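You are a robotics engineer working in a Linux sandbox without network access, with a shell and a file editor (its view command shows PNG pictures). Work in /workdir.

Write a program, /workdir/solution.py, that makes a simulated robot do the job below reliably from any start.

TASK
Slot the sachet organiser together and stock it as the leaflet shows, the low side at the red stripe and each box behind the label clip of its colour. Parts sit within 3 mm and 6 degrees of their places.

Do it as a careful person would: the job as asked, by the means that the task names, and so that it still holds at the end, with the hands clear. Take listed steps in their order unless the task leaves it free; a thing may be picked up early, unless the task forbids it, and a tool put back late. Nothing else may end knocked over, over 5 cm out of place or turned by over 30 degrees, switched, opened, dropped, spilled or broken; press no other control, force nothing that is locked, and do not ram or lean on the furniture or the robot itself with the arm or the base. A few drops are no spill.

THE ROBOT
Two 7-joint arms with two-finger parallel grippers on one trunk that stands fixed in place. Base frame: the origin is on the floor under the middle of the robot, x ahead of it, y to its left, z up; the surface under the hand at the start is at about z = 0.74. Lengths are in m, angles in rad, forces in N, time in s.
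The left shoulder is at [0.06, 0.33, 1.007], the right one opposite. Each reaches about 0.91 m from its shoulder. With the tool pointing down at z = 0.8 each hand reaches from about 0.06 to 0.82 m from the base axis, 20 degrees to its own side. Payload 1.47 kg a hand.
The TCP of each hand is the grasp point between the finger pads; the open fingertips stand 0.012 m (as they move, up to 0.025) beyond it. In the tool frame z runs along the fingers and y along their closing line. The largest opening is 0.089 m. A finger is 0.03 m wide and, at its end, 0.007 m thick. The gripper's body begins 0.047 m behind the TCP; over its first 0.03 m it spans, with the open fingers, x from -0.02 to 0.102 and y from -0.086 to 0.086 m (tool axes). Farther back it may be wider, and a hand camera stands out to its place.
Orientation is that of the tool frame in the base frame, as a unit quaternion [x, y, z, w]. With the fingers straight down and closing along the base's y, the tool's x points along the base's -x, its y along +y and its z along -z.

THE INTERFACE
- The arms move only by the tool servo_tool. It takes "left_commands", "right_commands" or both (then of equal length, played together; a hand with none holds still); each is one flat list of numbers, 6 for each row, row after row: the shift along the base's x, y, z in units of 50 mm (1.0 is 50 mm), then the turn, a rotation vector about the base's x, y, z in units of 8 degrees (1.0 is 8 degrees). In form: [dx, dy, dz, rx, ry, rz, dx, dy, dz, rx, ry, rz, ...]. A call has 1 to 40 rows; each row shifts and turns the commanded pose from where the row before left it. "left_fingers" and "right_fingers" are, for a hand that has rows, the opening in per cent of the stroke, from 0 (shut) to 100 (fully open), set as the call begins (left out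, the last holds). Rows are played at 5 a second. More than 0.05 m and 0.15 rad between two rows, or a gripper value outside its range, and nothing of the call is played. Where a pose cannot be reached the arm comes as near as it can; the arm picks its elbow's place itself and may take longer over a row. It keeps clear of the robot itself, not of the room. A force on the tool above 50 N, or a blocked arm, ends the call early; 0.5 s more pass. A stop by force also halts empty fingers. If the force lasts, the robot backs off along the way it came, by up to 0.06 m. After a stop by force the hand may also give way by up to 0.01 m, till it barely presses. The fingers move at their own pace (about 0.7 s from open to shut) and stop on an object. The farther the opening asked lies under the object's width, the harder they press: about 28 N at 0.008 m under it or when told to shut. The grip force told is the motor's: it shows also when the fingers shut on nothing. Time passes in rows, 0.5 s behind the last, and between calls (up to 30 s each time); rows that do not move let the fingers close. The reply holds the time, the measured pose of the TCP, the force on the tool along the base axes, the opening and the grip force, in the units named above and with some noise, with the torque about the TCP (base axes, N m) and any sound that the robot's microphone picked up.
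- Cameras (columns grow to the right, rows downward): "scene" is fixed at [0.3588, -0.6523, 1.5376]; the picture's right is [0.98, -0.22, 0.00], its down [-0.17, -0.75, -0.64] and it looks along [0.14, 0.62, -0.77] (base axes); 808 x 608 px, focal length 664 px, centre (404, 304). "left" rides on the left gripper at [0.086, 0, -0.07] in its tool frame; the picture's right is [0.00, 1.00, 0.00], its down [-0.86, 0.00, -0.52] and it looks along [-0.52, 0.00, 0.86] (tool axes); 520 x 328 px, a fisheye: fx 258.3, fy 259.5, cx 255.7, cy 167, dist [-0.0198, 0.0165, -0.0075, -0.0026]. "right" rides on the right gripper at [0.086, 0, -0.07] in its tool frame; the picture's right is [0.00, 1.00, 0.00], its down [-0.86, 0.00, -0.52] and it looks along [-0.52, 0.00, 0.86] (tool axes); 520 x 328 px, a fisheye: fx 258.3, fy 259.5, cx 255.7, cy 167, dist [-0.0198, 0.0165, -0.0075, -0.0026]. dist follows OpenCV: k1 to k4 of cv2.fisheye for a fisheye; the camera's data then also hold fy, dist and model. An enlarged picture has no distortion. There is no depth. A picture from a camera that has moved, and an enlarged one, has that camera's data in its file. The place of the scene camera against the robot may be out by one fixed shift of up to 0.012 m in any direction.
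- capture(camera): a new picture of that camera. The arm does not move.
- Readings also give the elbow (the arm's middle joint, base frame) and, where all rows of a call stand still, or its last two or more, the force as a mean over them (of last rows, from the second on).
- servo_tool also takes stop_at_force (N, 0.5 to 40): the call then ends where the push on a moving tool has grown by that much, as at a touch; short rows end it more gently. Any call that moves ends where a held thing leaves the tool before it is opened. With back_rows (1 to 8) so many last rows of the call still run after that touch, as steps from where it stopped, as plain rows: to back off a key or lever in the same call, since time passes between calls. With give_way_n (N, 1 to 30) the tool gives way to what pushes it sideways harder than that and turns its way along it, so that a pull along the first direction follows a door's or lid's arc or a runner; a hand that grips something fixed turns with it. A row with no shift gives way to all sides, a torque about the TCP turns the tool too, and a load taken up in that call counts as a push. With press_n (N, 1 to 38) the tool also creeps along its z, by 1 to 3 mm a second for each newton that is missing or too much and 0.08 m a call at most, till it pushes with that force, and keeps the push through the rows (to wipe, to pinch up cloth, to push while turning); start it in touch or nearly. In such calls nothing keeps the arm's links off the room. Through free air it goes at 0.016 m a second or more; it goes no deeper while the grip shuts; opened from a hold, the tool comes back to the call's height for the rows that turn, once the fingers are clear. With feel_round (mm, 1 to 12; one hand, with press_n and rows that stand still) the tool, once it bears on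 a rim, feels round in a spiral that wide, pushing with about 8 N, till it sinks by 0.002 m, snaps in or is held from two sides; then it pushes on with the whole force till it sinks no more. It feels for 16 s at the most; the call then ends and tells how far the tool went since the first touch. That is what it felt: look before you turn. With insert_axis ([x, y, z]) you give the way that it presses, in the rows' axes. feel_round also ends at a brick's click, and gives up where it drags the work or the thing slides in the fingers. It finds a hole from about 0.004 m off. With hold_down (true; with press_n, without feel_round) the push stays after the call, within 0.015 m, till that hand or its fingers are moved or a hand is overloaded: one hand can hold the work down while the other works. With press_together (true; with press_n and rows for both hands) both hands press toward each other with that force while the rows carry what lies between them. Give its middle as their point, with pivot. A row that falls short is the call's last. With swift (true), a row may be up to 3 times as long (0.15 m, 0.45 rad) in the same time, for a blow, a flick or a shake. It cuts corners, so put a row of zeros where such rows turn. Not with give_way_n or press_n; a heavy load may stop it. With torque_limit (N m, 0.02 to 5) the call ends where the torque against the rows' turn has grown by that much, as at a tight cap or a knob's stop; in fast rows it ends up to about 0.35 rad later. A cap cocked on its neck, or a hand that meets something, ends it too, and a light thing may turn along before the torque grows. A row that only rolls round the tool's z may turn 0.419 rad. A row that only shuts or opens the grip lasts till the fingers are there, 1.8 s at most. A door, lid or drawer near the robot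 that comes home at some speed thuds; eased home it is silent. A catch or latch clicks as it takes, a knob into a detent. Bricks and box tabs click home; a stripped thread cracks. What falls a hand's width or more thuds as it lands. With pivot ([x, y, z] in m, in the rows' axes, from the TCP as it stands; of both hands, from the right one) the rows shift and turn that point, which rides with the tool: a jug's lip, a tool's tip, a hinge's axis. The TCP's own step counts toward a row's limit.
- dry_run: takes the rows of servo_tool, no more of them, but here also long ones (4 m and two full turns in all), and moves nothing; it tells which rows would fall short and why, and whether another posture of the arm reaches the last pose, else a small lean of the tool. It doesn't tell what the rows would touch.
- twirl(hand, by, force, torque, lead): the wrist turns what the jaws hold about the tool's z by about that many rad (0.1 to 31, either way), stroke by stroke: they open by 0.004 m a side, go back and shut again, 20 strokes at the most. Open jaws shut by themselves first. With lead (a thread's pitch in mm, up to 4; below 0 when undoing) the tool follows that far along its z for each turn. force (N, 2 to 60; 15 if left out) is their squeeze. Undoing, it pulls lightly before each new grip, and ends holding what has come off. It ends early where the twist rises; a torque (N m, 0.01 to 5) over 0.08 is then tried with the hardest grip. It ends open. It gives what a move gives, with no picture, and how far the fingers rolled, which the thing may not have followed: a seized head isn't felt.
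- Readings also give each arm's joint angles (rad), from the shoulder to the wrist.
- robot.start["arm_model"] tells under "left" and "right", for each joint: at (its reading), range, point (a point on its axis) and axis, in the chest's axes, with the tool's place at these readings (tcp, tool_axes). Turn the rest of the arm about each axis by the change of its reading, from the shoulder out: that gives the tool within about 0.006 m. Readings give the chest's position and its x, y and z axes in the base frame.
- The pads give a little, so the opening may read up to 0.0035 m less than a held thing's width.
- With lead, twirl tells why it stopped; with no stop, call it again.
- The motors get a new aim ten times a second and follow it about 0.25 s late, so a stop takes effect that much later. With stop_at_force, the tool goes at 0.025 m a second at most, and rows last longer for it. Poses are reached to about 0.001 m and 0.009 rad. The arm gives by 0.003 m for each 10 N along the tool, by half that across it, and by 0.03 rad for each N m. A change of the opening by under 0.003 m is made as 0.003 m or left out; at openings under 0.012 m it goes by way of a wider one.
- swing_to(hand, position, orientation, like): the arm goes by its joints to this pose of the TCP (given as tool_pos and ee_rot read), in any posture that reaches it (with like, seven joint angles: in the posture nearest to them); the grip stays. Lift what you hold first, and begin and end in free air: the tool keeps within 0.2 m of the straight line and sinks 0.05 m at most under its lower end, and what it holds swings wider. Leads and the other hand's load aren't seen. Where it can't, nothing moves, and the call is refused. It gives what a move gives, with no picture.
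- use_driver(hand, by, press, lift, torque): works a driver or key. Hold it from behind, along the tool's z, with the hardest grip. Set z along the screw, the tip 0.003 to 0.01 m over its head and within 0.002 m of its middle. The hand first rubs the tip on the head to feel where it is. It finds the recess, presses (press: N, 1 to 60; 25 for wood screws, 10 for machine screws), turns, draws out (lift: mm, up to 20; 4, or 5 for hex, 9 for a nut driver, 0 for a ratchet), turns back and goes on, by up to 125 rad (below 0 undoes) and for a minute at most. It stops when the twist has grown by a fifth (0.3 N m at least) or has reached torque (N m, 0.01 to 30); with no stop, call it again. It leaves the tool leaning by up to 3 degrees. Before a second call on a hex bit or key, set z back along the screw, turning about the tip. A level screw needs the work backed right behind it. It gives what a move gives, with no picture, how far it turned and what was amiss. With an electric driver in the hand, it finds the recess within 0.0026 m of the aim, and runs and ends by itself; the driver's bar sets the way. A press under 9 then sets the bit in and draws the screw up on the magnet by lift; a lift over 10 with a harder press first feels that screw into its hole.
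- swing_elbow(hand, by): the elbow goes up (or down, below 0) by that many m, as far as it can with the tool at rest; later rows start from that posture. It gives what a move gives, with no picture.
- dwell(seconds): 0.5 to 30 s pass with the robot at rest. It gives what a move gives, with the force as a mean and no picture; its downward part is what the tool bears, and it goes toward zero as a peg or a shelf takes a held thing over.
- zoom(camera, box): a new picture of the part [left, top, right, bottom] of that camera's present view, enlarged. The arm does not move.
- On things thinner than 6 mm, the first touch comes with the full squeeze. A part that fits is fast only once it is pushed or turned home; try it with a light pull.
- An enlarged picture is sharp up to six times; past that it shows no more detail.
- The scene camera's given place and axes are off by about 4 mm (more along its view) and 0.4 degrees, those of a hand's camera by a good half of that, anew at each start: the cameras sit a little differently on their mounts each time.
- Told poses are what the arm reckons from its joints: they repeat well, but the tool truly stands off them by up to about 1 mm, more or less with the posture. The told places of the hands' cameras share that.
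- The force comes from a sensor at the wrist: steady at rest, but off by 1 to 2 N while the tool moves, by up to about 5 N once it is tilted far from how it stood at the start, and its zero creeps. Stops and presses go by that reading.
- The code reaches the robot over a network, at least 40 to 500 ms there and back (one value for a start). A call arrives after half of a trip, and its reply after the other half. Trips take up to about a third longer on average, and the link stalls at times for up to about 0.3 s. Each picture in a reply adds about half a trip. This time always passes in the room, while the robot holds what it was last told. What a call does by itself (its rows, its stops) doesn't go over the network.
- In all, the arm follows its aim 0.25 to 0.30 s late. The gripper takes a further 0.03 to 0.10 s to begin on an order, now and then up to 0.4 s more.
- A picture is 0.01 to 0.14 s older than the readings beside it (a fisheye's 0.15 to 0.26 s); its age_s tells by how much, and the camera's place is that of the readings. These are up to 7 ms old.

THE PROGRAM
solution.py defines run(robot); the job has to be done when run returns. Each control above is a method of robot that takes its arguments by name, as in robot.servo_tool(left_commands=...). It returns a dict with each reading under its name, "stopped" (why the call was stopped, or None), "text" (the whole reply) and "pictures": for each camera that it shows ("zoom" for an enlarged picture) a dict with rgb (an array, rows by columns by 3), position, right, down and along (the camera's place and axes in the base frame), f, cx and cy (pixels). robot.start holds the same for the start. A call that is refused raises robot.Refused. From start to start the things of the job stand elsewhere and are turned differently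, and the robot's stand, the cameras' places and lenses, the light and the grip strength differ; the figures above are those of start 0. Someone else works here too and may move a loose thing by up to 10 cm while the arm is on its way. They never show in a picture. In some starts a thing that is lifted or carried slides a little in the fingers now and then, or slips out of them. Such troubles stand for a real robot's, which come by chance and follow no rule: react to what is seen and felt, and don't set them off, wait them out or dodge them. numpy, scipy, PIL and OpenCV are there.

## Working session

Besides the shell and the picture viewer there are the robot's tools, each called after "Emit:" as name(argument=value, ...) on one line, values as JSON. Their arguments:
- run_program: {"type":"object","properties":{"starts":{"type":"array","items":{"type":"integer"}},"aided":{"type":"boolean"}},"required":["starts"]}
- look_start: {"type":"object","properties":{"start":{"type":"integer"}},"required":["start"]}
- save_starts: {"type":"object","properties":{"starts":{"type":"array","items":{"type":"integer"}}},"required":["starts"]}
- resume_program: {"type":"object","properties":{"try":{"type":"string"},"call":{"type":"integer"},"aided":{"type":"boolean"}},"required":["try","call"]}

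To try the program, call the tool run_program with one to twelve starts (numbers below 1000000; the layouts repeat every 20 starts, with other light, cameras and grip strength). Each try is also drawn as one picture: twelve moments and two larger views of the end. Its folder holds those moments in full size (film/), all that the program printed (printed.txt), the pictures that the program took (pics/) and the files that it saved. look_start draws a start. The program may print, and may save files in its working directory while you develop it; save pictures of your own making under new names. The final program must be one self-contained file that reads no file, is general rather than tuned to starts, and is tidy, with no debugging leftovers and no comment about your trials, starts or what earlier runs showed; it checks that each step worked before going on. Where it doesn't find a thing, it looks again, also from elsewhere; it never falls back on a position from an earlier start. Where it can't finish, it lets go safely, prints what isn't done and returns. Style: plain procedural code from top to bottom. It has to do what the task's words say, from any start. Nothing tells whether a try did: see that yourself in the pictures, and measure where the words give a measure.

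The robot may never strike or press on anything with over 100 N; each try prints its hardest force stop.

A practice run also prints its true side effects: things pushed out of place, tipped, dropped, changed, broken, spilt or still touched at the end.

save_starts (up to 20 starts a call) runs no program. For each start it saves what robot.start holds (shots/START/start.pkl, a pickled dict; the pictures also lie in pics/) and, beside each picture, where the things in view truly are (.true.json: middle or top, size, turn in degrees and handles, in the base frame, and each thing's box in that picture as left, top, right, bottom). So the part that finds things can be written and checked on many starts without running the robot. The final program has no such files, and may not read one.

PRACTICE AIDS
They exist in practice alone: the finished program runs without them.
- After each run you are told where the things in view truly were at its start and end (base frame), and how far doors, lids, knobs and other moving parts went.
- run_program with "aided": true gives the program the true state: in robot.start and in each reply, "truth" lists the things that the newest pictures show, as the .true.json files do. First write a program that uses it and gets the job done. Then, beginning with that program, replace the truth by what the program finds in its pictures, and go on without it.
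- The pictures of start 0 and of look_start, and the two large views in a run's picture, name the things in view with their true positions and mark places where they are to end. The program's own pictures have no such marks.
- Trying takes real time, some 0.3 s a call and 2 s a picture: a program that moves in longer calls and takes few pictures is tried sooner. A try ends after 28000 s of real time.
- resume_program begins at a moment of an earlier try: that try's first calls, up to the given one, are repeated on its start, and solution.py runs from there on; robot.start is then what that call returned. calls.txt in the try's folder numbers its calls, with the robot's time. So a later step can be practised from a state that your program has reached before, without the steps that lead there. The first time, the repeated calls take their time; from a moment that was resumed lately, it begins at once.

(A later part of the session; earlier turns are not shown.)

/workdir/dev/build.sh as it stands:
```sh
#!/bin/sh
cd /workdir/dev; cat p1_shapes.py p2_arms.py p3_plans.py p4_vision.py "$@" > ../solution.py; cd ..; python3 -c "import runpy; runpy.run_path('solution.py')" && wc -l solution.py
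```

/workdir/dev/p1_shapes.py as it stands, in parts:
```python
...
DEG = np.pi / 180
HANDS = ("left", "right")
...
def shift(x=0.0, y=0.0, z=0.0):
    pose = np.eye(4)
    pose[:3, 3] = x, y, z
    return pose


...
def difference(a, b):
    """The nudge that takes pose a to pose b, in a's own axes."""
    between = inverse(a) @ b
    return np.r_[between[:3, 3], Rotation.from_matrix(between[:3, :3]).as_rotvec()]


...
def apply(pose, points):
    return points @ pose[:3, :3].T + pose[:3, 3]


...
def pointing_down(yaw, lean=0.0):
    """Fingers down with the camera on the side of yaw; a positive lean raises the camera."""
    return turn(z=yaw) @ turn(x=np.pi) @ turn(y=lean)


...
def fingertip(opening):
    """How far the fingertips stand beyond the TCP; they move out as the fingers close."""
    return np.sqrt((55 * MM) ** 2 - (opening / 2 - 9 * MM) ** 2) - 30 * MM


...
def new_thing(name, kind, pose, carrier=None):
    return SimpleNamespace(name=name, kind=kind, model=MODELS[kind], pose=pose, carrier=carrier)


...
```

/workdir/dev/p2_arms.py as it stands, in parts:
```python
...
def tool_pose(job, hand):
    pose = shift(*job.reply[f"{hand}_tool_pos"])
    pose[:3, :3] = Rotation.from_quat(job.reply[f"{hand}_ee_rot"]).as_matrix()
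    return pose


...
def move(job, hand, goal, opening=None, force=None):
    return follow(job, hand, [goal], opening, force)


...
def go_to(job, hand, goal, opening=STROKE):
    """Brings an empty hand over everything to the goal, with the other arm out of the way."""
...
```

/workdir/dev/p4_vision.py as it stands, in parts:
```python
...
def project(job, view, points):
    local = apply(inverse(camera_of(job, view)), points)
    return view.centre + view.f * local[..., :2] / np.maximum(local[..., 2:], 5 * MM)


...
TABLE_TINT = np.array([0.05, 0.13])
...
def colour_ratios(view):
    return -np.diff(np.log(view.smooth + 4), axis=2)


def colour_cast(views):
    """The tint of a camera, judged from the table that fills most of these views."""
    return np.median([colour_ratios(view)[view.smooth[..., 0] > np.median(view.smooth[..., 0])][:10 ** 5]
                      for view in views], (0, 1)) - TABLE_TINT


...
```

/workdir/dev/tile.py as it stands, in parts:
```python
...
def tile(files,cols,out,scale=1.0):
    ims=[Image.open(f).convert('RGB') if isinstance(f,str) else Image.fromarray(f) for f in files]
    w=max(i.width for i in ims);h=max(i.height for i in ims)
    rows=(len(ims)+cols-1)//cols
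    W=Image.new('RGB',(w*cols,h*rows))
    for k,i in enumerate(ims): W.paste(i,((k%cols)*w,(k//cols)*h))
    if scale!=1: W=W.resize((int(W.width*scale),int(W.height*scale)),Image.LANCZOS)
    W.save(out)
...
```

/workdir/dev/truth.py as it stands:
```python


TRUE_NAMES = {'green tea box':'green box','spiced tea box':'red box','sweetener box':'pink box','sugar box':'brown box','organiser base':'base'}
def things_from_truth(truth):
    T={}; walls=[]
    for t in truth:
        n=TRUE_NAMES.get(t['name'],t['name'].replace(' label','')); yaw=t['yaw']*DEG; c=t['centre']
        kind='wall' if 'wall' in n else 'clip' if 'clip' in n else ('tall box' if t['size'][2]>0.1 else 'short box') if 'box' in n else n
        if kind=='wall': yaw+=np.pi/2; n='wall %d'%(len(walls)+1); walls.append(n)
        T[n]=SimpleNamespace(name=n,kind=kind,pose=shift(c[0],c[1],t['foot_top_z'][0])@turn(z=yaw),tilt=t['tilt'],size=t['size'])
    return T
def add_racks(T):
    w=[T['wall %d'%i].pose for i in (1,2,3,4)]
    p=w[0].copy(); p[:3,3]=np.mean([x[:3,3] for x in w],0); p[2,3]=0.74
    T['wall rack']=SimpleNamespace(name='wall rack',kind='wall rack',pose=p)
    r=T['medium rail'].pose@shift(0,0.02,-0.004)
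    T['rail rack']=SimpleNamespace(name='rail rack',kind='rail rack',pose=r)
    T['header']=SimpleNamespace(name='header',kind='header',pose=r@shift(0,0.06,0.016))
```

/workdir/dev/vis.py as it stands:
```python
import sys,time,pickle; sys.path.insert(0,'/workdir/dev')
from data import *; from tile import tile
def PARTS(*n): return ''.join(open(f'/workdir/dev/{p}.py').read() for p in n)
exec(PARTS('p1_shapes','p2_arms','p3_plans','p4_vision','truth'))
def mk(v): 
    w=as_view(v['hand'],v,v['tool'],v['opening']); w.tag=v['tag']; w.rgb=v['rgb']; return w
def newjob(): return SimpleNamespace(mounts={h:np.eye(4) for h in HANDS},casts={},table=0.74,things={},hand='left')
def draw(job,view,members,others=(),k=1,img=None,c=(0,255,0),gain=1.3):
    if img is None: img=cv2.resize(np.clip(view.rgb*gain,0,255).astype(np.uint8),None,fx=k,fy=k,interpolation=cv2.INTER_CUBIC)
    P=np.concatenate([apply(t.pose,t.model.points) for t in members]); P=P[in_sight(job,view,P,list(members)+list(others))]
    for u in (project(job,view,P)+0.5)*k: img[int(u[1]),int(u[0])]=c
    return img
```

Emit:
run_program(starts=[21,22,24,26,28,33,36,39,40,52], aided=true)

```text
start 21: the program ran to its end; ended at 55 s after 30 calls; force stops 0; side effects: none; picture: runs/010_start21/film.png
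truly, at the start (base frame, m): organiser base middle [0.503, -0.021, 0.747], turned -176.0 degrees; sloping wall middle [0.578, -0.152, 0.797], turned -92.0 degrees; sloping wall middle [0.577, -0.192, 0.797], turned -92.0 degrees; sloping wall middle [0.575, -0.232, 0.797], turned -92.0 degrees; sloping wall middle [0.574, -0.272, 0.797], turned -92.0 degrees; low rail middle [0.424, 0.292, 0.769], turned -85.0 degrees; medium rail middle [0.464, 0.295, 0.778], turned -85.0 degrees; tall rail middle [0.504, 0.299, 0.787], turned -85.0 degrees; green label clip middle [0.364, 0.18, 0.751], turned -103.0 degrees; green tea box middle [0.352, 0.285, 0.777], turned -100.0 degrees; red label clip middle [0.343, -0.142, 0.751], turned 83.0 degrees; spiced tea box middle [0.471, -0.351, 0.777], turned -74.0 degrees; pink label clip middle [0.388, 0.106, 0.751], turned -55.0 degrees; sweetener box middle [0.339, 0.381, 0.777], turned -20.0 degrees; brown label clip middle [0.377, -0.157, 0.751], turned -86.0 degrees; sugar box middle [0.309, -0.396, 0.796], turned -167.0 degrees
truly, at the end (base frame, m): organiser base middle [0.503, -0.021, 0.747], turned -176.0 degrees; sloping wall middle [0.578, -0.152, 0.797], turned -92.0 degrees; sloping wall middle [0.577, -0.192, 0.797], turned -92.0 degrees; sloping wall middle [0.575, -0.232, 0.797], turned -92.0 degrees; sloping wall middle [0.574, -0.272, 0.797], turned -92.0 degrees; low rail middle [0.424, 0.292, 0.769], turned -85.0 degrees; medium rail middle [0.464, 0.295, 0.778], turned -85.0 degrees; tall rail middle [0.504, 0.299, 0.787], turned -85.0 degrees; green label clip middle [0.364, 0.18, 0.751], turned -103.0 degrees; green tea box middle [0.352, 0.285, 0.777], turned -100.0 degrees; red label clip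 middle [0.343, -0.142, 0.751], turned 83.0 degrees; spiced tea box middle [0.471, -0.351, 0.777], turned -74.0 degrees; pink label clip middle [0.388, 0.106, 0.751], turned -55.0 degrees; sweetener box middle [0.339, 0.381, 0.777], turned -20.0 degrees; brown label clip middle [0.377, -0.157, 0.751], turned -86.0 degrees; sugar box middle [0.309, -0.396, 0.796], turned -167.0 degrees

start 22: the program ran to its end; ended at 41 s after 30 calls; force stops 0; side effects: none; picture: runs/010_start22/film.png
truly, at the start (base frame, m): organiser base middle [0.493, -0.101, 0.747], turned -97.0 degrees; sloping wall middle [0.594, -0.334, 0.797], turned -83.0 degrees; sloping wall middle [0.599, -0.374, 0.797], turned -83.0 degrees; sloping wall middle [0.604, -0.414, 0.797], turned -83.0 degrees; sloping wall middle [0.608, -0.454, 0.797], turned -83.0 degrees; low rail middle [0.525, 0.177, 0.769], turned -73.0 degrees; medium rail middle [0.564, 0.189, 0.778], turned -73.0 degrees; tall rail middle [0.602, 0.201, 0.787], turned -73.0 degrees; green label clip middle [0.324, -0.064, 0.751], turned -59.0 degrees; green tea box middle [0.386, 0.132, 0.777], turned -98.0 degrees; red label clip middle [0.408, -0.285, 0.751], turned -79.0 degrees; spiced tea box middle [0.436, -0.417, 0.777], turned -99.0 degrees; pink label clip middle [0.358, 0.048, 0.751], turned 144.0 degrees; sweetener box middle [0.425, 0.238, 0.777], turned -109.0 degrees; brown label clip middle [0.33, -0.123, 0.751], turned -112.0 degrees; sugar box middle [0.523, -0.572, 0.796], turned -95.0 degrees
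truly, at the end (base frame, m): organiser base middle [0.493, -0.101, 0.747], turned -97.0 degrees; sloping wall middle [0.594, -0.334, 0.797], turned -83.0 degrees; sloping wall middle [0.599, -0.374, 0.797], turned -83.0 degrees; sloping wall middle [0.604, -0.414, 0.797], turned -83.0 degrees; sloping wall middle [0.608, -0.454, 0.797], turned -83.0 degrees; low rail middle [0.525, 0.177, 0.769], turned -73.0 degrees; medium rail middle [0.564, 0.189, 0.778], turned -73.0 degrees; tall rail middle [0.602, 0.201, 0.787], turned -73.0 degrees; green label clip middle [0.324, -0.064, 0.751], turned -59.0 degrees; green tea box middle [0.386, 0.132, 0.777], turned -98.0 degrees; red label clip middle [0.408, -0.285, 0.751], turned -79.0 degrees; spiced tea box middle [0.436, -0.417, 0.777], turned -99.0 degrees; pink label clip middle [0.358, 0.048, 0.751], turned 144.0 degrees; sweetener box middle [0.425, 0.238, 0.777], turned -109.0 degrees; brown label clip middle [0.33, -0.123, 0.751], turned -112.0 degrees; sugar box middle [0.523, -0.572, 0.796], turned -95.0 degrees

start 24: the program ran to its end; ended at 43 s after 30 calls; force stops 0; side effects: none; picture: runs/010_start24/film.png
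truly, at the start (base frame, m): organiser base middle [0.627, -0.032, 0.747], turned 94.0 degrees; sloping wall middle [0.699, -0.219, 0.797], turned -80.0 degrees; sloping wall middle [0.705, -0.258, 0.797], turned -80.0 degrees; sloping wall middle [0.712, -0.298, 0.797], turned -80.0 degrees; sloping wall middle [0.719, -0.337, 0.797], turned -80.0 degrees; low rail middle [0.603, 0.318, 0.769], turned -84.0 degrees; medium rail middle [0.642, 0.322, 0.778], turned -84.0 degrees; tall rail middle [0.682, 0.326, 0.787], turned -84.0 degrees; green label clip middle [0.424, -0.028, 0.751], turned -107.0 degrees; green tea box middle [0.469, 0.241, 0.777], turned -91.0 degrees; red label clip middle [0.503, -0.173, 0.751], turned -121.0 degrees; spiced tea box middle [0.541, -0.4, 0.777], turned 122.0 degrees; pink label clip middle [0.455, 0.173, 0.751], turned -159.0 degrees; sweetener box middle [0.479, 0.317, 0.777], turned 153.0 degrees; brown label clip middle [0.494, -0.084, 0.751], turned -59.0 degrees; sugar box middle [0.493, -0.5, 0.796], turned 112.0 degrees
truly, at the end (base frame, m): organiser base middle [0.627, -0.032, 0.747], turned 94.0 degrees; sloping wall middle [0.699, -0.219, 0.797], turned -80.0 degrees; sloping wall middle [0.705, -0.258, 0.797], turned -80.0 degrees; sloping wall middle [0.712, -0.298, 0.797], turned -80.0 degrees; sloping wall middle [0.719, -0.337, 0.797], turned -80.0 degrees; low rail middle [0.603, 0.318, 0.769], turned -84.0 degrees; medium rail middle [0.642, 0.322, 0.778], turned -84.0 degrees; tall rail middle [0.682, 0.326, 0.787], turned -84.0 degrees; green label clip middle [0.424, -0.028, 0.751], turned -107.0 degrees; green tea box middle [0.469, 0.241, 0.777], turned -91.0 degrees; red label clip middle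 [0.503, -0.173, 0.751], turned -121.0 degrees; spiced tea box middle [0.541, -0.4, 0.777], turned 122.0 degrees; pink label clip middle [0.455, 0.173, 0.751], turned -159.0 degrees; sweetener box middle [0.479, 0.317, 0.777], turned 153.0 degrees; brown label clip middle [0.494, -0.084, 0.751], turned -59.0 degrees; sugar box middle [0.493, -0.5, 0.796], turned 112.0 degrees

start 26: the program ran to its end; ended at 60 s after 40 calls; force stops 0; side effects: none; picture: runs/010_start26/film.png
truly, at the start (base frame, m): organiser base middle [0.637, 0.032, 0.747], turned 172.0 degrees; sloping wall middle [0.621, -0.145, 0.797], turned -58.0 degrees; sloping wall middle [0.642, -0.179, 0.797], turned -58.0 degrees; sloping wall middle [0.663, -0.212, 0.797], turned -58.0 degrees; sloping wall middle [0.684, -0.246, 0.797], turned -58.0 degrees; low rail middle [0.633, 0.318, 0.769], turned -113.0 degrees; medium rail middle [0.67, 0.302, 0.778], turned -113.0 degrees; tall rail middle [0.707, 0.286, 0.787], turned -113.0 degrees; green label clip middle [0.426, 0.051, 0.751], turned -55.0 degrees; green tea box middle [0.478, 0.243, 0.777], turned 139.0 degrees; red label clip middle [0.529, -0.208, 0.751], turned -76.0 degrees; spiced tea box middle [0.496, -0.35, 0.777], turned 166.0 degrees; pink label clip middle [0.415, 0.125, 0.751], turned -71.0 degrees; sweetener box middle [0.51, 0.354, 0.777], turned -77.0 degrees; brown label clip middle [0.486, -0.113, 0.751], turned -77.0 degrees; sugar box middle [0.603, -0.504, 0.796], turned -22.0 degrees
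truly, at the end (base frame, m): organiser base middle [0.637, 0.032, 0.747], turned 172.0 degrees; sloping wall middle [0.621, -0.145, 0.797], turned -58.0 degrees; sloping wall middle [0.642, -0.179, 0.797], turned -58.0 degrees; sloping wall middle [0.663, -0.212, 0.797], turned -58.0 degrees; sloping wall middle [0.684, -0.246, 0.797], turned -58.0 degrees; low rail middle [0.633, 0.318, 0.769], turned -113.0 degrees; medium rail middle [0.67, 0.302, 0.778], turned -113.0 degrees; tall rail middle [0.707, 0.286, 0.787], turned -113.0 degrees; green label clip middle [0.426, 0.051, 0.751], turned -55.0 degrees; green tea box middle [0.478, 0.243, 0.777], turned 139.0 degrees; red label clip middle [0.529, -0.208, 0.751], turned -76.0 degrees; spiced tea box middle [0.496, -0.35, 0.777], turned 166.0 degrees; pink label clip middle [0.415, 0.125, 0.751], turned -71.0 degrees; sweetener box middle [0.51, 0.354, 0.777], turned -77.0 degrees; brown label clip middle [0.486, -0.113, 0.751], turned -77.0 degrees; sugar box middle [0.603, -0.504, 0.796], turned -22.0 degrees

start 28: the program ran to its end; ended at 41 s after 30 calls; force stops 0; side effects: none; picture: runs/010_start28/film.png
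truly, at the start (base frame, m): organiser base middle [0.576, -0.075, 0.747], turned -121.0 degrees; sloping wall middle [0.658, -0.286, 0.797], turned -71.0 degrees; sloping wall middle [0.671, -0.324, 0.797], turned -71.0 degrees; sloping wall middle [0.684, -0.361, 0.797], turned -71.0 degrees; sloping wall middle [0.697, -0.399, 0.797], turned -71.0 degrees; low rail middle [0.589, 0.277, 0.769], turned -103.0 degrees; medium rail middle [0.628, 0.268, 0.778], turned -103.0 degrees; tall rail middle [0.667, 0.259, 0.787], turned -103.0 degrees; green label clip middle [0.375, -0.102, 0.751], turned -113.0 degrees; green tea box middle [0.444, 0.179, 0.777], turned -90.0 degrees; red label clip middle [0.412, -0.217, 0.751], turned -76.0 degrees; spiced tea box middle [0.49, -0.395, 0.777], turned -93.0 degrees; pink label clip middle [0.387, 0.096, 0.751], turned -98.0 degrees; sweetener box middle [0.497, 0.317, 0.777], turned -98.0 degrees; brown label clip middle [0.415, -0.162, 0.751], turned -77.0 degrees; sugar box middle [0.587, -0.536, 0.796], turned 112.0 degrees
truly, at the end (base frame, m): organiser base middle [0.576, -0.075, 0.747], turned -121.0 degrees; sloping wall middle [0.658, -0.286, 0.797], turned -71.0 degrees; sloping wall middle [0.671, -0.324, 0.797], turned -71.0 degrees; sloping wall middle [0.684, -0.361, 0.797], turned -71.0 degrees; sloping wall middle [0.697, -0.399, 0.797], turned -71.0 degrees; low rail middle [0.589, 0.277, 0.769], turned -103.0 degrees; medium rail middle [0.628, 0.268, 0.778], turned -103.0 degrees; tall rail middle [0.667, 0.259, 0.787], turned -103.0 degrees; green label clip middle [0.375, -0.102, 0.751], turned -113.0 degrees; green tea box middle [0.444, 0.179, 0.777], turned -90.0 degrees; red label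 clip middle [0.412, -0.217, 0.751], turned -76.0 degrees; spiced tea box middle [0.49, -0.395, 0.777], turned -93.0 degrees; pink label clip middle [0.387, 0.096, 0.751], turned -98.0 degrees; sweetener box middle [0.497, 0.317, 0.777], turned -98.0 degrees; brown label clip middle [0.415, -0.162, 0.751], turned -77.0 degrees; sugar box middle [0.587, -0.536, 0.796], turned 112.0 degrees

start 33: the program ran to its end; ended at 43 s after 30 calls; force stops 0; side effects: none; picture: runs/010_start33/film.png
truly, at the start (base frame, m): organiser base middle [0.384, 0.087, 0.747], turned -94.0 degrees; sloping wall middle [0.484, -0.133, 0.797], turned -93.0 degrees; sloping wall middle [0.482, -0.173, 0.797], turned -93.0 degrees; sloping wall middle [0.48, -0.213, 0.797], turned -93.0 degrees; sloping wall middle [0.478, -0.253, 0.797], turned -93.0 degrees; low rail middle [0.419, 0.448, 0.769], turned -108.0 degrees; medium rail middle [0.457, 0.436, 0.778], turned -108.0 degrees; tall rail middle [0.496, 0.424, 0.787], turned -108.0 degrees; green label clip middle [0.236, 0.186, 0.751], turned -96.0 degrees; green tea box middle [0.316, 0.289, 0.777], turned -84.0 degrees; red label clip middle [0.355, -0.086, 0.751], turned -127.0 degrees; spiced tea box middle [0.343, -0.246, 0.777], turned -64.0 degrees; pink label clip middle [0.26, 0.308, 0.751], turned 42.0 degrees; sweetener box middle [0.321, 0.378, 0.777], turned -79.0 degrees; brown label clip middle [0.225, 0.062, 0.751], turned -97.0 degrees; sugar box middle [0.391, -0.37, 0.796], turned 162.0 degrees
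truly, at the end (base frame, m): organiser base middle [0.384, 0.087, 0.747], turned -94.0 degrees; sloping wall middle [0.484, -0.133, 0.797], turned -93.0 degrees; sloping wall middle [0.482, -0.173, 0.797], turned -93.0 degrees; sloping wall middle [0.48, -0.213, 0.797], turned -93.0 degrees; sloping wall middle [0.478, -0.253, 0.797], turned -93.0 degrees; low rail middle [0.419, 0.448, 0.769], turned -108.0 degrees; medium rail middle [0.457, 0.436, 0.778], turned -108.0 degrees; tall rail middle [0.496, 0.424, 0.787], turned -108.0 degrees; green label clip middle [0.236, 0.186, 0.751], turned -96.0 degrees; green tea box middle [0.316, 0.289, 0.777], turned -84.0 degrees; red label clip middle [0.355, -0.086, 0.751], turned -127.0 degrees; spiced tea box middle [0.343, -0.246, 0.777], turned -64.0 degrees; pink label clip middle [0.26, 0.308, 0.751], turned 42.0 degrees; sweetener box middle [0.321, 0.378, 0.777], turned -79.0 degrees; brown label clip middle [0.225, 0.062, 0.751], turned -97.0 degrees; sugar box middle [0.391, -0.37, 0.796], turned 162.0 degrees

start 36: the program ran to its end; ended at 40 s after 30 calls; force stops 0; side effects: none; picture: runs/010_start36/film.png
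truly, at the start (base frame, m): organiser base middle [0.564, -0.019, 0.747], turned 57.0 degrees; sloping wall middle [0.607, -0.235, 0.797], turned -92.0 degrees; sloping wall middle [0.605, -0.275, 0.797], turned -92.0 degrees; sloping wall middle [0.604, -0.315, 0.797], turned -92.0 degrees; sloping wall middle [0.602, -0.355, 0.797], turned -92.0 degrees; low rail middle [0.544, 0.288, 0.769], turned -86.0 degrees; medium rail middle [0.584, 0.291, 0.778], turned -86.0 degrees; tall rail middle [0.624, 0.294, 0.787], turned -86.0 degrees; green label clip middle [0.363, 0.041, 0.751], turned -37.0 degrees; green tea box middle [0.355, 0.238, 0.777], turned -57.0 degrees; red label clip middle [0.352, -0.199, 0.751], turned -68.0 degrees; spiced tea box middle [0.407, -0.345, 0.777], turned -71.0 degrees; pink label clip middle [0.417, 0.243, 0.751], turned -77.0 degrees; sweetener box middle [0.426, 0.392, 0.777], turned 120.0 degrees; brown label clip middle [0.31, -0.081, 0.751], turned -81.0 degrees; sugar box middle [0.476, -0.473, 0.796], turned 176.0 degrees
truly, at the end (base frame, m): organiser base middle [0.564, -0.019, 0.747], turned 57.0 degrees; sloping wall middle [0.607, -0.235, 0.797], turned -92.0 degrees; sloping wall middle [0.605, -0.275, 0.797], turned -92.0 degrees; sloping wall middle [0.604, -0.315, 0.797], turned -92.0 degrees; sloping wall middle [0.602, -0.355, 0.797], turned -92.0 degrees; low rail middle [0.544, 0.288, 0.769], turned -86.0 degrees; medium rail middle [0.584, 0.291, 0.778], turned -86.0 degrees; tall rail middle [0.624, 0.294, 0.787], turned -86.0 degrees; green label clip middle [0.363, 0.041, 0.751], turned -37.0 degrees; green tea box middle [0.355, 0.238, 0.777], turned -57.0 degrees; red label clip middle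 [0.352, -0.199, 0.751], turned -68.0 degrees; spiced tea box middle [0.407, -0.345, 0.777], turned -71.0 degrees; pink label clip middle [0.417, 0.243, 0.751], turned -77.0 degrees; sweetener box middle [0.426, 0.392, 0.777], turned 120.0 degrees; brown label clip middle [0.31, -0.081, 0.751], turned -81.0 degrees; sugar box middle [0.476, -0.473, 0.796], turned 176.0 degrees

start 39: the program ran to its end; ended at 39 s after 30 calls; force stops 0; side effects: none; picture: runs/010_start39/film.png
truly, at the start (base frame, m): organiser base middle [0.572, -0.121, 0.747], turned -174.0 degrees; sloping wall middle [0.612, -0.273, 0.797], turned -89.0 degrees; sloping wall middle [0.613, -0.313, 0.797], turned -89.0 degrees; sloping wall middle [0.613, -0.353, 0.797], turned -89.0 degrees; sloping wall middle [0.614, -0.393, 0.797], turned -89.0 degrees; low rail middle [0.502, 0.253, 0.769], turned -73.0 degrees; medium rail middle [0.54, 0.265, 0.778], turned -73.0 degrees; tall rail middle [0.578, 0.277, 0.787], turned -73.0 degrees; green label clip middle [0.325, -0.095, 0.751], turned -52.0 degrees; green tea box middle [0.401, 0.185, 0.777], turned -104.0 degrees; red label clip middle [0.432, -0.272, 0.751], turned -90.0 degrees; spiced tea box middle [0.479, -0.362, 0.777], turned -59.0 degrees; pink label clip middle [0.446, 0.063, 0.751], turned -64.0 degrees; sweetener box middle [0.397, 0.263, 0.777], turned -83.0 degrees; brown label clip middle [0.342, -0.182, 0.751], turned -93.0 degrees; sugar box middle [0.357, -0.517, 0.796], turned 113.0 degrees
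truly, at the end (base frame, m): organiser base middle [0.572, -0.121, 0.747], turned -174.0 degrees; sloping wall middle [0.612, -0.273, 0.797], turned -89.0 degrees; sloping wall middle [0.613, -0.313, 0.797], turned -89.0 degrees; sloping wall middle [0.613, -0.353, 0.797], turned -89.0 degrees; sloping wall middle [0.614, -0.393, 0.797], turned -89.0 degrees; low rail middle [0.502, 0.253, 0.769], turned -73.0 degrees; medium rail middle [0.54, 0.265, 0.778], turned -73.0 degrees; tall rail middle [0.578, 0.277, 0.787], turned -73.0 degrees; green label clip middle [0.325, -0.095, 0.751], turned -52.0 degrees; green tea box middle [0.401, 0.185, 0.777], turned -104.0 degrees; red label clip middle [0.432, -0.272, 0.751], turned -90.0 degrees; spiced tea box middle [0.479, -0.362, 0.777], turned -59.0 degrees; pink label clip middle [0.446, 0.063, 0.751], turned -64.0 degrees; sweetener box middle [0.397, 0.263, 0.777], turned -83.0 degrees; brown label clip middle [0.342, -0.182, 0.751], turned -93.0 degrees; sugar box middle [0.357, -0.517, 0.796], turned 113.0 degrees

start 40: the program ran to its end; ended at 56 s after 40 calls; force stops 0; side effects: none; picture: runs/010_start40/film.png
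truly, at the start (base frame, m): organiser base middle [0.66, 0.043, 0.747], turned 154.0 degrees; sloping wall middle [0.678, -0.14, 0.797], turned -111.0 degrees; sloping wall middle [0.664, -0.178, 0.797], turned -111.0 degrees; sloping wall middle [0.65, -0.215, 0.797], turned -111.0 degrees; sloping wall middle [0.636, -0.253, 0.797], turned -111.0 degrees; low rail middle [0.628, 0.323, 0.769], turned -80.0 degrees; medium rail middle [0.667, 0.33, 0.778], turned -80.0 degrees; tall rail middle [0.706, 0.337, 0.787], turned -80.0 degrees; green label clip middle [0.466, 0.095, 0.751], turned -103.0 degrees; green tea box middle [0.431, 0.283, 0.777], turned -77.0 degrees; red label clip middle [0.533, -0.154, 0.751], turned -109.0 degrees; spiced tea box middle [0.517, -0.318, 0.777], turned -8.0 degrees; pink label clip middle [0.438, 0.176, 0.751], turned -101.0 degrees; sweetener box middle [0.499, 0.432, 0.777], turned -109.0 degrees; brown label clip middle [0.446, -0.067, 0.751], turned -56.0 degrees; sugar box middle [0.556, -0.421, 0.796], turned 163.0 degrees
truly, at the end (base frame, m): organiser base middle [0.66, 0.043, 0.747], turned 154.0 degrees; sloping wall middle [0.678, -0.14, 0.797], turned -111.0 degrees; sloping wall middle [0.664, -0.178, 0.797], turned -111.0 degrees; sloping wall middle [0.65, -0.215, 0.797], turned -111.0 degrees; sloping wall middle [0.636, -0.253, 0.797], turned -111.0 degrees; low rail middle [0.628, 0.323, 0.769], turned -80.0 degrees; medium rail middle [0.667, 0.33, 0.778], turned -80.0 degrees; tall rail middle [0.706, 0.337, 0.787], turned -80.0 degrees; green label clip middle [0.466, 0.095, 0.751], turned -103.0 degrees; green tea box middle [0.431, 0.283, 0.777], turned -77.0 degrees; red label clip middle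 [0.533, -0.154, 0.751], turned -109.0 degrees; spiced tea box middle [0.517, -0.318, 0.777], turned -8.0 degrees; pink label clip middle [0.438, 0.176, 0.751], turned -101.0 degrees; sweetener box middle [0.499, 0.432, 0.777], turned -109.0 degrees; brown label clip middle [0.446, -0.067, 0.751], turned -56.0 degrees; sugar box middle [0.556, -0.421, 0.796], turned 163.0 degrees

start 52: the program ran to its end; ended at 61 s after 40 calls; force stops 0; side effects: none; picture: runs/010_start52/film.png
truly, at the start (base frame, m): organiser base middle [0.681, 0.03, 0.747], turned 74.0 degrees; sloping wall middle [0.6, -0.175, 0.797], turned -82.0 degrees; sloping wall middle [0.605, -0.215, 0.797], turned -82.0 degrees; sloping wall middle [0.611, -0.254, 0.797], turned -82.0 degrees; sloping wall middle [0.617, -0.294, 0.797], turned -82.0 degrees; low rail middle [0.639, 0.384, 0.769], turned -104.0 degrees; medium rail middle [0.678, 0.375, 0.778], turned -104.0 degrees; tall rail middle [0.717, 0.365, 0.787], turned -104.0 degrees; green label clip middle [0.428, -0.007, 0.751], turned -94.0 degrees; green tea box middle [0.445, 0.294, 0.777], turned 178.0 degrees; red label clip middle [0.496, -0.103, 0.751], turned -60.0 degrees; spiced tea box middle [0.468, -0.278, 0.777], turned -102.0 degrees; pink label clip middle [0.51, 0.296, 0.751], turned -121.0 degrees; sweetener box middle [0.472, 0.378, 0.777], turned 148.0 degrees; brown label clip middle [0.542, 0.058, 0.751], turned -91.0 degrees; sugar box middle [0.45, -0.409, 0.796], turned -150.0 degrees
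truly, at the end (base frame, m): organiser base middle [0.681, 0.03, 0.747], turned 74.0 degrees; sloping wall middle [0.6, -0.175, 0.797], turned -82.0 degrees; sloping wall middle [0.605, -0.215, 0.797], turned -82.0 degrees; sloping wall middle [0.611, -0.254, 0.797], turned -82.0 degrees; sloping wall middle [0.617, -0.294, 0.797], turned -82.0 degrees; low rail middle [0.639, 0.384, 0.769], turned -104.0 degrees; medium rail middle [0.678, 0.375, 0.778], turned -104.0 degrees; tall rail middle [0.717, 0.365, 0.787], turned -104.0 degrees; green label clip middle [0.428, -0.007, 0.751], turned -94.0 degrees; green tea box middle [0.445, 0.294, 0.777], turned 178.0 degrees; red label clip middle [0.496, -0.103, 0.751], turned -60.0 degrees; spiced tea box middle [0.468, -0.278, 0.777], turned -102.0 degrees; pink label clip middle [0.51, 0.296, 0.751], turned -121.0 degrees; sweetener box middle [0.472, 0.378, 0.777], turned 148.0 degrees; brown label clip middle [0.542, 0.058, 0.751], turned -91.0 degrees; sugar box middle [0.45, -0.409, 0.796], turned -150.0 degrees
```

```bash
cd /workdir; cat runs/010_start*/log.txt | cut -c1-150
```

```text
stopped in row 2 (right hand): the force on the tool changed by as much as was asked; the commanded pose now lies on the row's line, as far along as t
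[-3.1, -1.7, 10.4]
[4.4, 0.7, 7.8] [-0.0054      0.0006      0.00031123] {'name': 'organiser base', 'centre': [0.637, 0.032, 0.747], 'size': [0.25, 0.16, 0.014], 'yaw': 
[4.5, 1.0, 7.9] [-0.0157      0.0009      0.00021123] {'name': 'organiser base', 'centre': [0.637, 0.032, 0.747], 'size': [0.25, 0.16, 0.014], 'yaw': 
[4.9, 0.8, 7.7] [-0.025       0.0008      0.00031123] {'name': 'organiser base', 'centre': [0.637, 0.032, 0.747], 'size': [0.25, 0.16, 0.014], 'yaw': 
[4.4, 0.6, 8.0] [-0.035       0.0008      0.00021123] {'name': 'organiser base', 'centre': [0.637, 0.032, 0.747], 'size': [0.25, 0.16, 0.014], 'yaw': 
stopped in row 2 (right hand): the force on the tool changed by as much as was asked; the commanded pose now lies on the row's line, as far along as t
[-4.7, -2.7, 10.7]
[3.9, 1.8, 6.9] [-0.0051      0.0008      0.00071123] {'name': 'organiser base', 'centre': [0.66, 0.043, 0.747], 'size': [0.25, 0.16, 0.014], 'yaw': 1
[3.8, 1.2, 7.2] [-0.0155      0.0013      0.00081123] {'name': 'organiser base', 'centre': [0.66, 0.043, 0.747], 'size': [0.25, 0.16, 0.014], 'yaw': 1
[3.8, 0.5, 7.7] [-0.0255      0.0011      0.00071123] {'name': 'organiser base', 'centre': [0.66, 0.043, 0.747], 'size': [0.25, 0.16, 0.014], 'yaw': 1
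[4.0, 0.9, 6.9] [-0.0353      0.0012      0.00071123] {'name': 'organiser base', 'centre': [0.66, 0.043, 0.747], 'size': [0.25, 0.16, 0.014], 'yaw': 1
stopped in row 2 (right hand): the force on the tool changed by as much as was asked; the commanded pose now lies on the row's line, as far along as t
[-3.1, -1.9, 9.7]
[3.9, 0.8, 6.8] [-0.0058      0.0004      0.00091123] {'name': 'organiser base', 'centre': [0.681, 0.03, 0.747], 'size': [0.25, 0.16, 0.014], 'yaw': 7
[4.1, 1.0, 7.0] [-0.0158      0.0003      0.00081123] {'name': 'organiser base', 'centre': [0.681, 0.03, 0.747], 'size': [0.25, 0.16, 0.014], 'yaw': 7
[4.5, 1.3, 7.2] [-0.0256      0.0008      0.00121123] {'name': 'organiser base', 'centre': [0.681, 0.03, 0.747], 'size': [0.25, 0.16, 0.014], 'yaw': 7
[4.1, 1.5, 7.3] [-0.0361      0.0012      0.00091123] {'name': 'organiser base', 'centre': [0.681, 0.03, 0.747], 'size': [0.25, 0.16, 0.014], 'yaw': 7
```

```bash
cd /workdir; cat > dev/x3.py <<'E'
def run(robot):
    T=things_from_truth(robot.start['truth']); add_racks(T)
    job=SimpleNamespace(robot=robot,reply=robot.start,things={n:new_thing(n,t.kind,t.pose) for n,t in T.items()},hand='left',aims={})
    for h in HANDS: job.aims[h]=tool_pose(job,h)
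    B=T['base'].pose; h='left'
    p=B@shift(0.145,0,0.004+fingertip(0.04))@pointing_down(0)
    go_to(job,h,shift(z=0.1)@p,0.04); move(job,h,p,force=5); print(job.reply['stopped'])
    for i in range(5):
        ok=move(job,h,job.aims[h]@shift(-0.004)); print(job.reply[h+'_ft_force'],difference(p,tool_pose(job,h))[:3].round(4),job.reply['truth'][0]['centre'],job.reply['truth'][0]['yaw'])
    move(job,h,job.aims[h]@shift(0.02)); move(job,h,shift(z=0.1)@job.aims[h])
E
dev/build.sh truth.py x3.py
cat > dev/data.py <<'E'
import pickle,glob,numpy as np
def load(s): return pickle.load(open(glob.glob(f'/workdir/runs/0[01][069]_start{s}/views.pkl')[0],'rb'))
OLD=[0,3,5,7,10,11,12,13,15,18]
STARTS=[21,22,24,26,28,33,36,39,40,52,32]
E
cat > dev/t_col.py <<'E'
exec(open('/workdir/dev/vis.py').read())
np.set_printoptions(precision=2,suppress=True,linewidth=200)
rng=np.random.default_rng(0)
for s in OLD+STARTS:
    d=load(s); T=things_from_truth(d['start']['truth']); job=newjob(); line=str(s)
    for h in HANDS:
        V=[mk(v) for v in d['views'] if v['tag']=='survey' and v['hand']==h]
        def col(X):
            r=[];b=[]
            for v in V:
                u=project(job,v,X).astype(int); u=u[(u>5).all(1)&(u[:,0]<515)&(u[:,1]<370)]
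                r+=list(colour_ratios(v)[u[:,1],u[:,0]]); b+=list(v.smooth[u[:,1],u[:,0]].mean(1))
            return (np.median(r,0),np.median(b)) if r else (np.zeros(2),0)
        cb,bb=col(apply(T['base'].pose,np.c_[rng.uniform(-.11,.11,200),rng.uniform(-.06,.06,200),np.full(200,.014)]))
        line+=' | %s base %s %3.0f cast %s'%(h[0],cb,bb,colour_cast(V)+TABLE_TINT)
        for n in ('pink clip','red clip','brown clip'):
            c,_=col(apply(T[n].pose,np.c_[rng.uniform(-.01,.01,20),np.zeros(20),np.full(20,.019)])); c=c-cb
            line+=' %3.0f/%.2f'%(np.arctan2(c[1]-0.03,c[0]-0.02)/DEG,np.hypot(*c)) if _ else '    -    '
    print(line)
E
python3 dev/t_col.py
```

```text
783 solution.py
0 | l base [-0.06 -0.04]  77 cast [0.01 0.13] -20/0.51   7/1.17  39/0.47 | r base [ 0.01 -0.01]  74 cast [0.08 0.17]    -      12/0.66  33/0.27
3 | l base [-0.  0.]  80 cast [0.06 0.18]    -        -        -     | r base [ 0.02 -0.02]  69 cast [0.08 0.17]    -        -        -    
5 | l base [-0.04  0.01]  88 cast [0.02 0.18]    -      11/0.84    -     | r base [-0.03  0.01]  91 cast [0.03 0.19]    -       7/0.65    -    
7 | l base [-0.02  0.02]  65 cast [0.05 0.22] -20/0.49    -        -     | r base [0.01 0.05]  67 cast [0.07 0.22] -22/0.48   4/0.71    -    
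10 | l base [-0.02 -0.04]  77 cast [0.05 0.14] -21/0.51   6/0.98  40/0.43 | r base [-0.01 -0.04]  76 cast [0.06 0.15]    -       4/0.65  33/0.31
11 | l base [0.01 0.01]  75 cast [0.07 0.18] -20/0.48    -      35/0.35 | r base [0.01 0.01]  89 cast [0.08 0.2 ]    -       6/0.73  35/0.33
12 | l base [-0.   -0.02]  75 cast [0.07 0.16] -20/0.50   7/1.04  37/0.44 | r base [-0.04 -0.08]  89 cast [0.03 0.1 ]    -       4/0.68  38/0.44
13 | l base [-0.02 -0.01]  75 cast [0.05 0.18]    -        -        -     | r base [-0.01  0.01]  83 cast [0.05 0.18]    -        -        -    
15 | l base [-0.01 -0.02]  53 cast [0.06 0.17]    -        -        -     | r base [-0.03 -0.04]  75 cast [0.04 0.14]    -        -        -    
18 | l base [ 0.   -0.01]  97 cast [0.06 0.16]    -        -        -     | r base [0.02 0.01] 101 cast [0.07 0.17]    -       4/0.71    -    
21 | l base [ 0.01 -0.03]  71 cast [0.07 0.15] -20/0.46   7/1.10  44/0.60 | r base [ 0.02 -0.01] 105 cast [0.07 0.15] -29/0.33   5/0.76  34/0.34
22 | l base [-0.04 -0.08]  68 cast [0.04 0.12] -18/0.50    -      42/0.49 | r base [-0.   -0.05]  60 cast [0.06 0.14] -22/0.50   3/0.71  37/0.39
24 | l base [-0.08 -0.08]  66 cast [-0.   0.1] -20/0.53   7/1.18  40/0.51 | r base [-0.05 -0.07]  76 cast [0.03 0.12] -14/0.58   6/0.79  34/0.32
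26 | l base [-0.08 -0.08]  83 cast [-0.    0.09] -19/0.51   8/1.08  43/0.49 | r base [-0.04 -0.05]  81 cast [0.03 0.14] -19/0.49   5/0.92  34/0.34
28 | l base [0.01 0.01]  89 cast [0.08 0.19] -21/0.44    -      43/0.55 | r base [0.01 0.03]  89 cast [0.07 0.2 ] -24/0.39   5/0.63  35/0.33
33 | l base [0.02 0.01]  77 cast [0.09 0.19]    -       5/0.99    -     | r base [0.03 0.01]  83 cast [0.09 0.18]    -       3/0.65    -    
36 | l base [-0.03 -0.04]  80 cast [0.04 0.15] -19/0.45   8/1.21  71/0.19 | r base [ 0.01 -0.  ]  79 cast [0.08 0.18]    -       5/0.85  36/0.39
39 | l base [ 0.   -0.04]  76 cast [0.07 0.15] -19/0.47    -      44/0.61 | r base [ 0.   -0.04]  81 cast [0.07 0.14] -19/0.46   4/0.75  36/0.42
40 | l base [-0.   -0.02]  83 cast [0.07 0.15] -21/0.48   7/1.14  38/0.41 | r base [-0.01 -0.05]  72 cast [0.06 0.14] -17/0.44   7/0.86  33/0.28
52 | l base [0.   0.02]  75 cast [0.07 0.19] -20/0.51   7/1.06  37/0.46 | r base [-0.    0.03]  81 cast [0.07 0.21]    -       6/0.75  39/0.47
32 | l base [0.   0.01]  65 cast [0.07 0.19] -19/0.51   7/1.05  37/0.41 | r base [0.04 0.03] 126 cast [0.1  0.22]    -       6/0.72  39/0.40
```

Emit:
run_program(starts=[8], aided=true)

```text
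start 8: the program ran to its end; ended at 19 s after 11 calls; force stops 0; side effects: none; picture: runs/011_start8/film.png
truly, at the start (base frame, m): organiser base middle [0.576, -0.075, 0.747], turned -121.0 degrees; sloping wall middle [0.658, -0.286, 0.797], turned -71.0 degrees; sloping wall middle [0.671, -0.324, 0.797], turned -71.0 degrees; sloping wall middle [0.684, -0.361, 0.797], turned -71.0 degrees; sloping wall middle [0.697, -0.399, 0.797], turned -71.0 degrees; low rail middle [0.589, 0.277, 0.769], turned -103.0 degrees; medium rail middle [0.628, 0.268, 0.778], turned -103.0 degrees; tall rail middle [0.667, 0.259, 0.787], turned -103.0 degrees; green label clip middle [0.375, -0.102, 0.751], turned -113.0 degrees; green tea box middle [0.444, 0.179, 0.777], turned -90.0 degrees; red label clip middle [0.412, -0.217, 0.751], turned -76.0 degrees; spiced tea box middle [0.49, -0.395, 0.777], turned -93.0 degrees; pink label clip middle [0.387, 0.096, 0.751], turned -98.0 degrees; sweetener box middle [0.497, 0.317, 0.777], turned -98.0 degrees; brown label clip middle [0.415, -0.162, 0.751], turned -77.0 degrees; sugar box middle [0.587, -0.536, 0.796], turned 112.0 degrees
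truly, at the end (base frame, m): organiser base middle [0.576, -0.075, 0.747], turned -121.0 degrees; sloping wall middle [0.658, -0.286, 0.797], turned -71.0 degrees; sloping wall middle [0.671, -0.324, 0.797], turned -71.0 degrees; sloping wall middle [0.684, -0.361, 0.797], turned -71.0 degrees; sloping wall middle [0.697, -0.399, 0.797], turned -71.0 degrees; low rail middle [0.589, 0.277, 0.769], turned -103.0 degrees; medium rail middle [0.628, 0.268, 0.778], turned -103.0 degrees; tall rail middle [0.667, 0.259, 0.787], turned -103.0 degrees; green label clip middle [0.375, -0.102, 0.751], turned -113.0 degrees; green tea box middle [0.444, 0.179, 0.777], turned -90.0 degrees; red label clip middle [0.412, -0.217, 0.751], turned -76.0 degrees; spiced tea box middle [0.49, -0.395, 0.777], turned -93.0 degrees; pink label clip middle [0.387, 0.096, 0.751], turned -98.0 degrees; sweetener box middle [0.497, 0.317, 0.777], turned -98.0 degrees; brown label clip middle [0.415, -0.162, 0.751], turned -77.0 degrees; sugar box middle [0.587, -0.536, 0.796], turned 112.0 degrees
stopped in row 3 (left hand): the force on the tool changed by as much as was asked; the commanded pose now lies on the row's line, as far along as the tool got
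[0.1, -0.3, 0.3] [-0.0047 -0.0002 -0.0196] [0.576, -0.075, 0.747] -121.0
[-0.1, -0.4, 0.4] [-0.0083 -0.0001 -0.0194] [0.576, -0.075, 0.747] -121.0
[0.2, -0.5, 0.1] [-0.0119 -0.0003 -0.0196] [0.576, -0.075, 0.747] -121.0
[-0.2, -0.4, -0.2] [-0.0167 -0.0002 -0.0196] [0.576, -0.075, 0.747] -121.0
[-0.1, -0.1, 0.1] [-0.0206 -0.0003 -0.0196] [0.576, -0.075, 0.747] -121.0
```

```bash
cd /workdir; sed -i 's/B@shift(0.145,0,0.004+fingertip(0.04))@pointing_down(0)/B@shift(-0.147,0,0.004+fingertip(0.04))@pointing_down(np.pi)/; s/range(5)/range(7)/' dev/x3.py; dev/build.sh truth.py x3.py
cat > dev/t_col.py <<'E'
exec(open('/workdir/dev/vis.py').read())
ims=[]
for s,i in ((21,7),(32,2),(24,5),(26,2)):
    d=load(s); V=[mk(v) for v in d['views']]; v=[x for x in V if x.tag=='survey'][i]
    cast=colour_cast([x for x in V if x.hand==v.hand and x.tag=='survey'])+TABLE_TINT-(0.07,0.18)
    r=colour_ratios(v)-cast-(0.02,0.05)
    hue=np.arctan2(r[...,1],r[...,0])/DEG; sat=np.hypot(r[...,0],r[...,1])
    hsv=np.dstack([(hue*1.5%360)/2,np.clip((sat-0.08)*600,0,255),np.full(sat.shape,230)]).astype(np.uint8)
    ims+=[v.rgb,cv2.cvtColor(hsv,cv2.COLOR_HSV2RGB)]
    if s==24: print('green table',np.median(hue[200:300,10:30]),np.median(sat[200:300,10:30]))
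tile(ims,4,'pics/t.png',0.85)
E
python3 dev/t_col.py
```

```text
783 solution.py
green table 140.80254762587333 0.2014557923176704
```

View /workdir/pics/t.png

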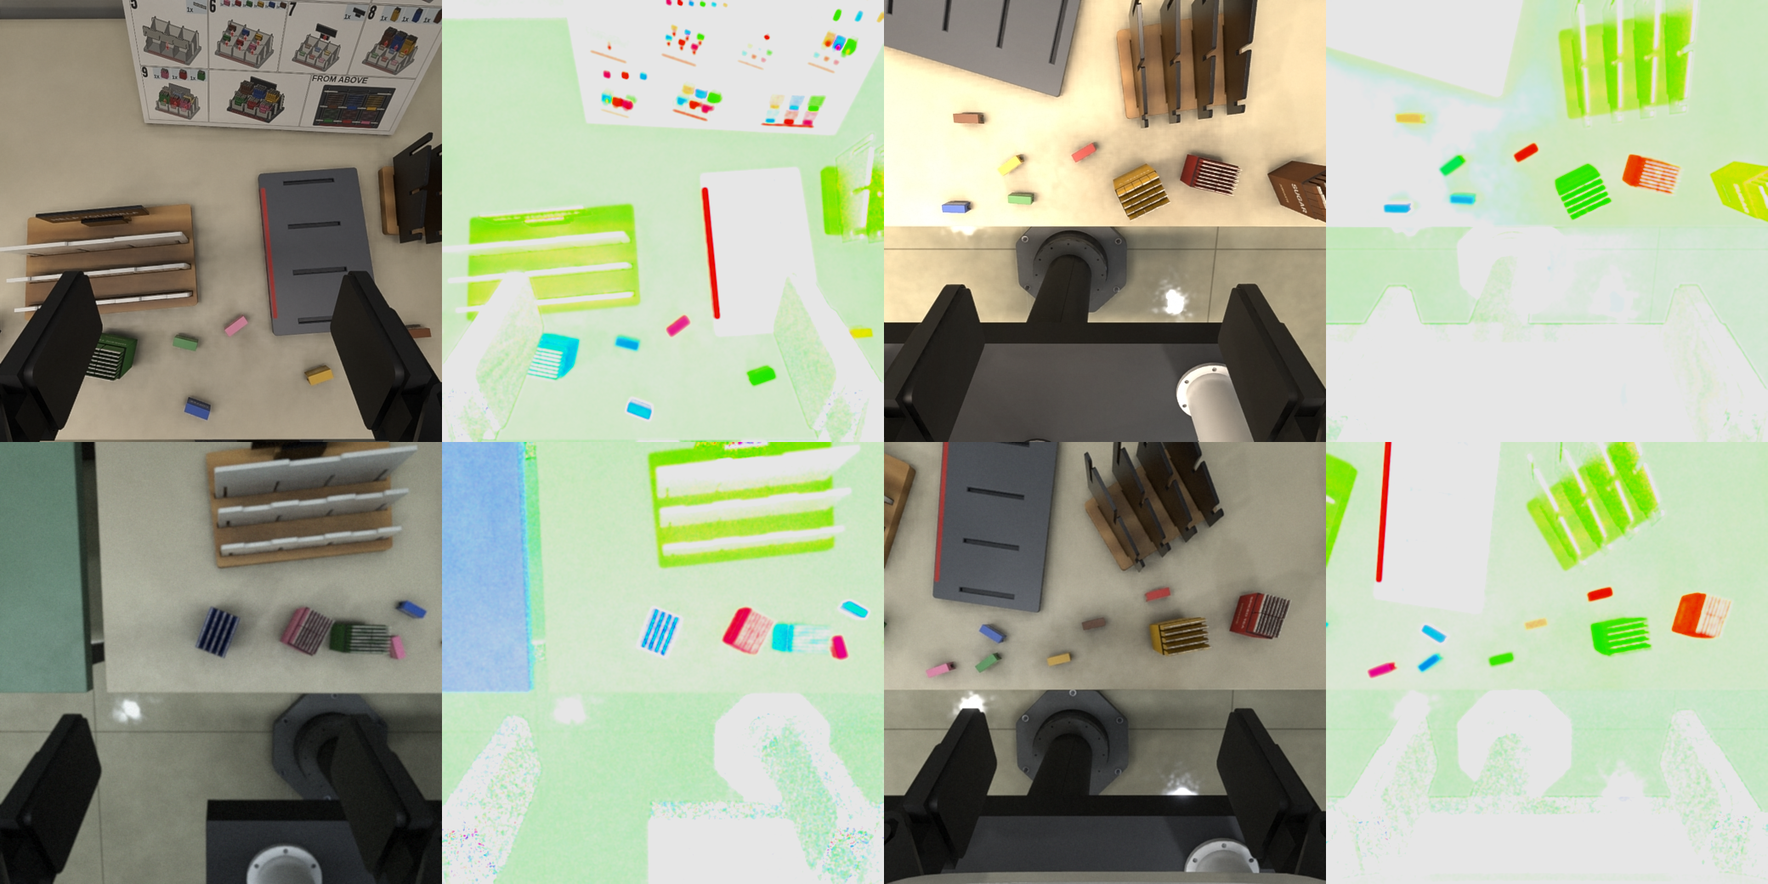

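Emit:
run_program(starts=[8], aided=true)

```text
start 8: the program ran to its end; ended at 24 s after 13 calls; force stops 0; side effects: none; picture: runs/012_start8/film.png
truly, at the start (base frame, m): organiser base middle [0.576, -0.075, 0.747], turned -121.0 degrees; sloping wall middle [0.658, -0.286, 0.797], turned -71.0 degrees; sloping wall middle [0.671, -0.324, 0.797], turned -71.0 degrees; sloping wall middle [0.684, -0.361, 0.797], turned -71.0 degrees; sloping wall middle [0.697, -0.399, 0.797], turned -71.0 degrees; low rail middle [0.589, 0.277, 0.769], turned -103.0 degrees; medium rail middle [0.628, 0.268, 0.778], turned -103.0 degrees; tall rail middle [0.667, 0.259, 0.787], turned -103.0 degrees; green label clip middle [0.375, -0.102, 0.751], turned -113.0 degrees; green tea box middle [0.444, 0.179, 0.777], turned -90.0 degrees; red label clip middle [0.412, -0.217, 0.751], turned -76.0 degrees; spiced tea box middle [0.49, -0.395, 0.777], turned -93.0 degrees; pink label clip middle [0.387, 0.096, 0.751], turned -98.0 degrees; sweetener box middle [0.497, 0.317, 0.777], turned -98.0 degrees; brown label clip middle [0.415, -0.162, 0.751], turned -77.0 degrees; sugar box middle [0.587, -0.536, 0.796], turned 112.0 degrees
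truly, at the end (base frame, m): organiser base middle [0.57, -0.088, 0.747], turned -121.0 degrees; sloping wall middle [0.658, -0.286, 0.797], turned -71.0 degrees; sloping wall middle [0.671, -0.324, 0.797], turned -71.0 degrees; sloping wall middle [0.684, -0.361, 0.797], turned -71.0 degrees; sloping wall middle [0.697, -0.399, 0.797], turned -71.0 degrees; low rail middle [0.589, 0.277, 0.769], turned -103.0 degrees; medium rail middle [0.628, 0.268, 0.778], turned -103.0 degrees; tall rail middle [0.667, 0.259, 0.787], turned -103.0 degrees; green label clip middle [0.375, -0.102, 0.751], turned -113.0 degrees; green tea box middle [0.444, 0.179, 0.777], turned -90.0 degrees; red label clip middle [0.412, -0.217, 0.751], turned -76.0 degrees; spiced tea box middle [0.49, -0.395, 0.777], turned -93.0 degrees; pink label clip middle [0.387, 0.096, 0.751], turned -98.0 degrees; sweetener box middle [0.497, 0.317, 0.777], turned -98.0 degrees; brown label clip middle [0.415, -0.162, 0.751], turned -77.0 degrees; sugar box middle [0.587, -0.536, 0.796], turned 112.0 degrees
None
[0.1, 0.0, 0.0] [-0.0043  0.0001 -0.0002] [0.576, -0.075, 0.747] -121.0
[0.8, 0.8, 0.2] [-0.0072 -0.0005 -0.0001] [0.576, -0.075, 0.747] -121.0
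[2.5, 4.4, 0.6] [-0.0073 -0.0004 -0.0002] [0.576, -0.075, 0.747] -121.0
[3.0, 6.1, 1.0] [-0.0103 -0.0001 -0.001 ] [0.575, -0.078, 0.747] -121.0
[3.3, 7.1, 1.9] [-0.0127 -0.0004 -0.001 ] [0.574, -0.08, 0.747] -121.0
[3.6, 6.3, 1.8] [-0.0166 -0.0005 -0.0016] [0.572, -0.083, 0.747] -121.0
[3.1, 6.2, 2.1] [-0.0212  0.0001 -0.0019] [0.57, -0.088, 0.747] -121.0
```

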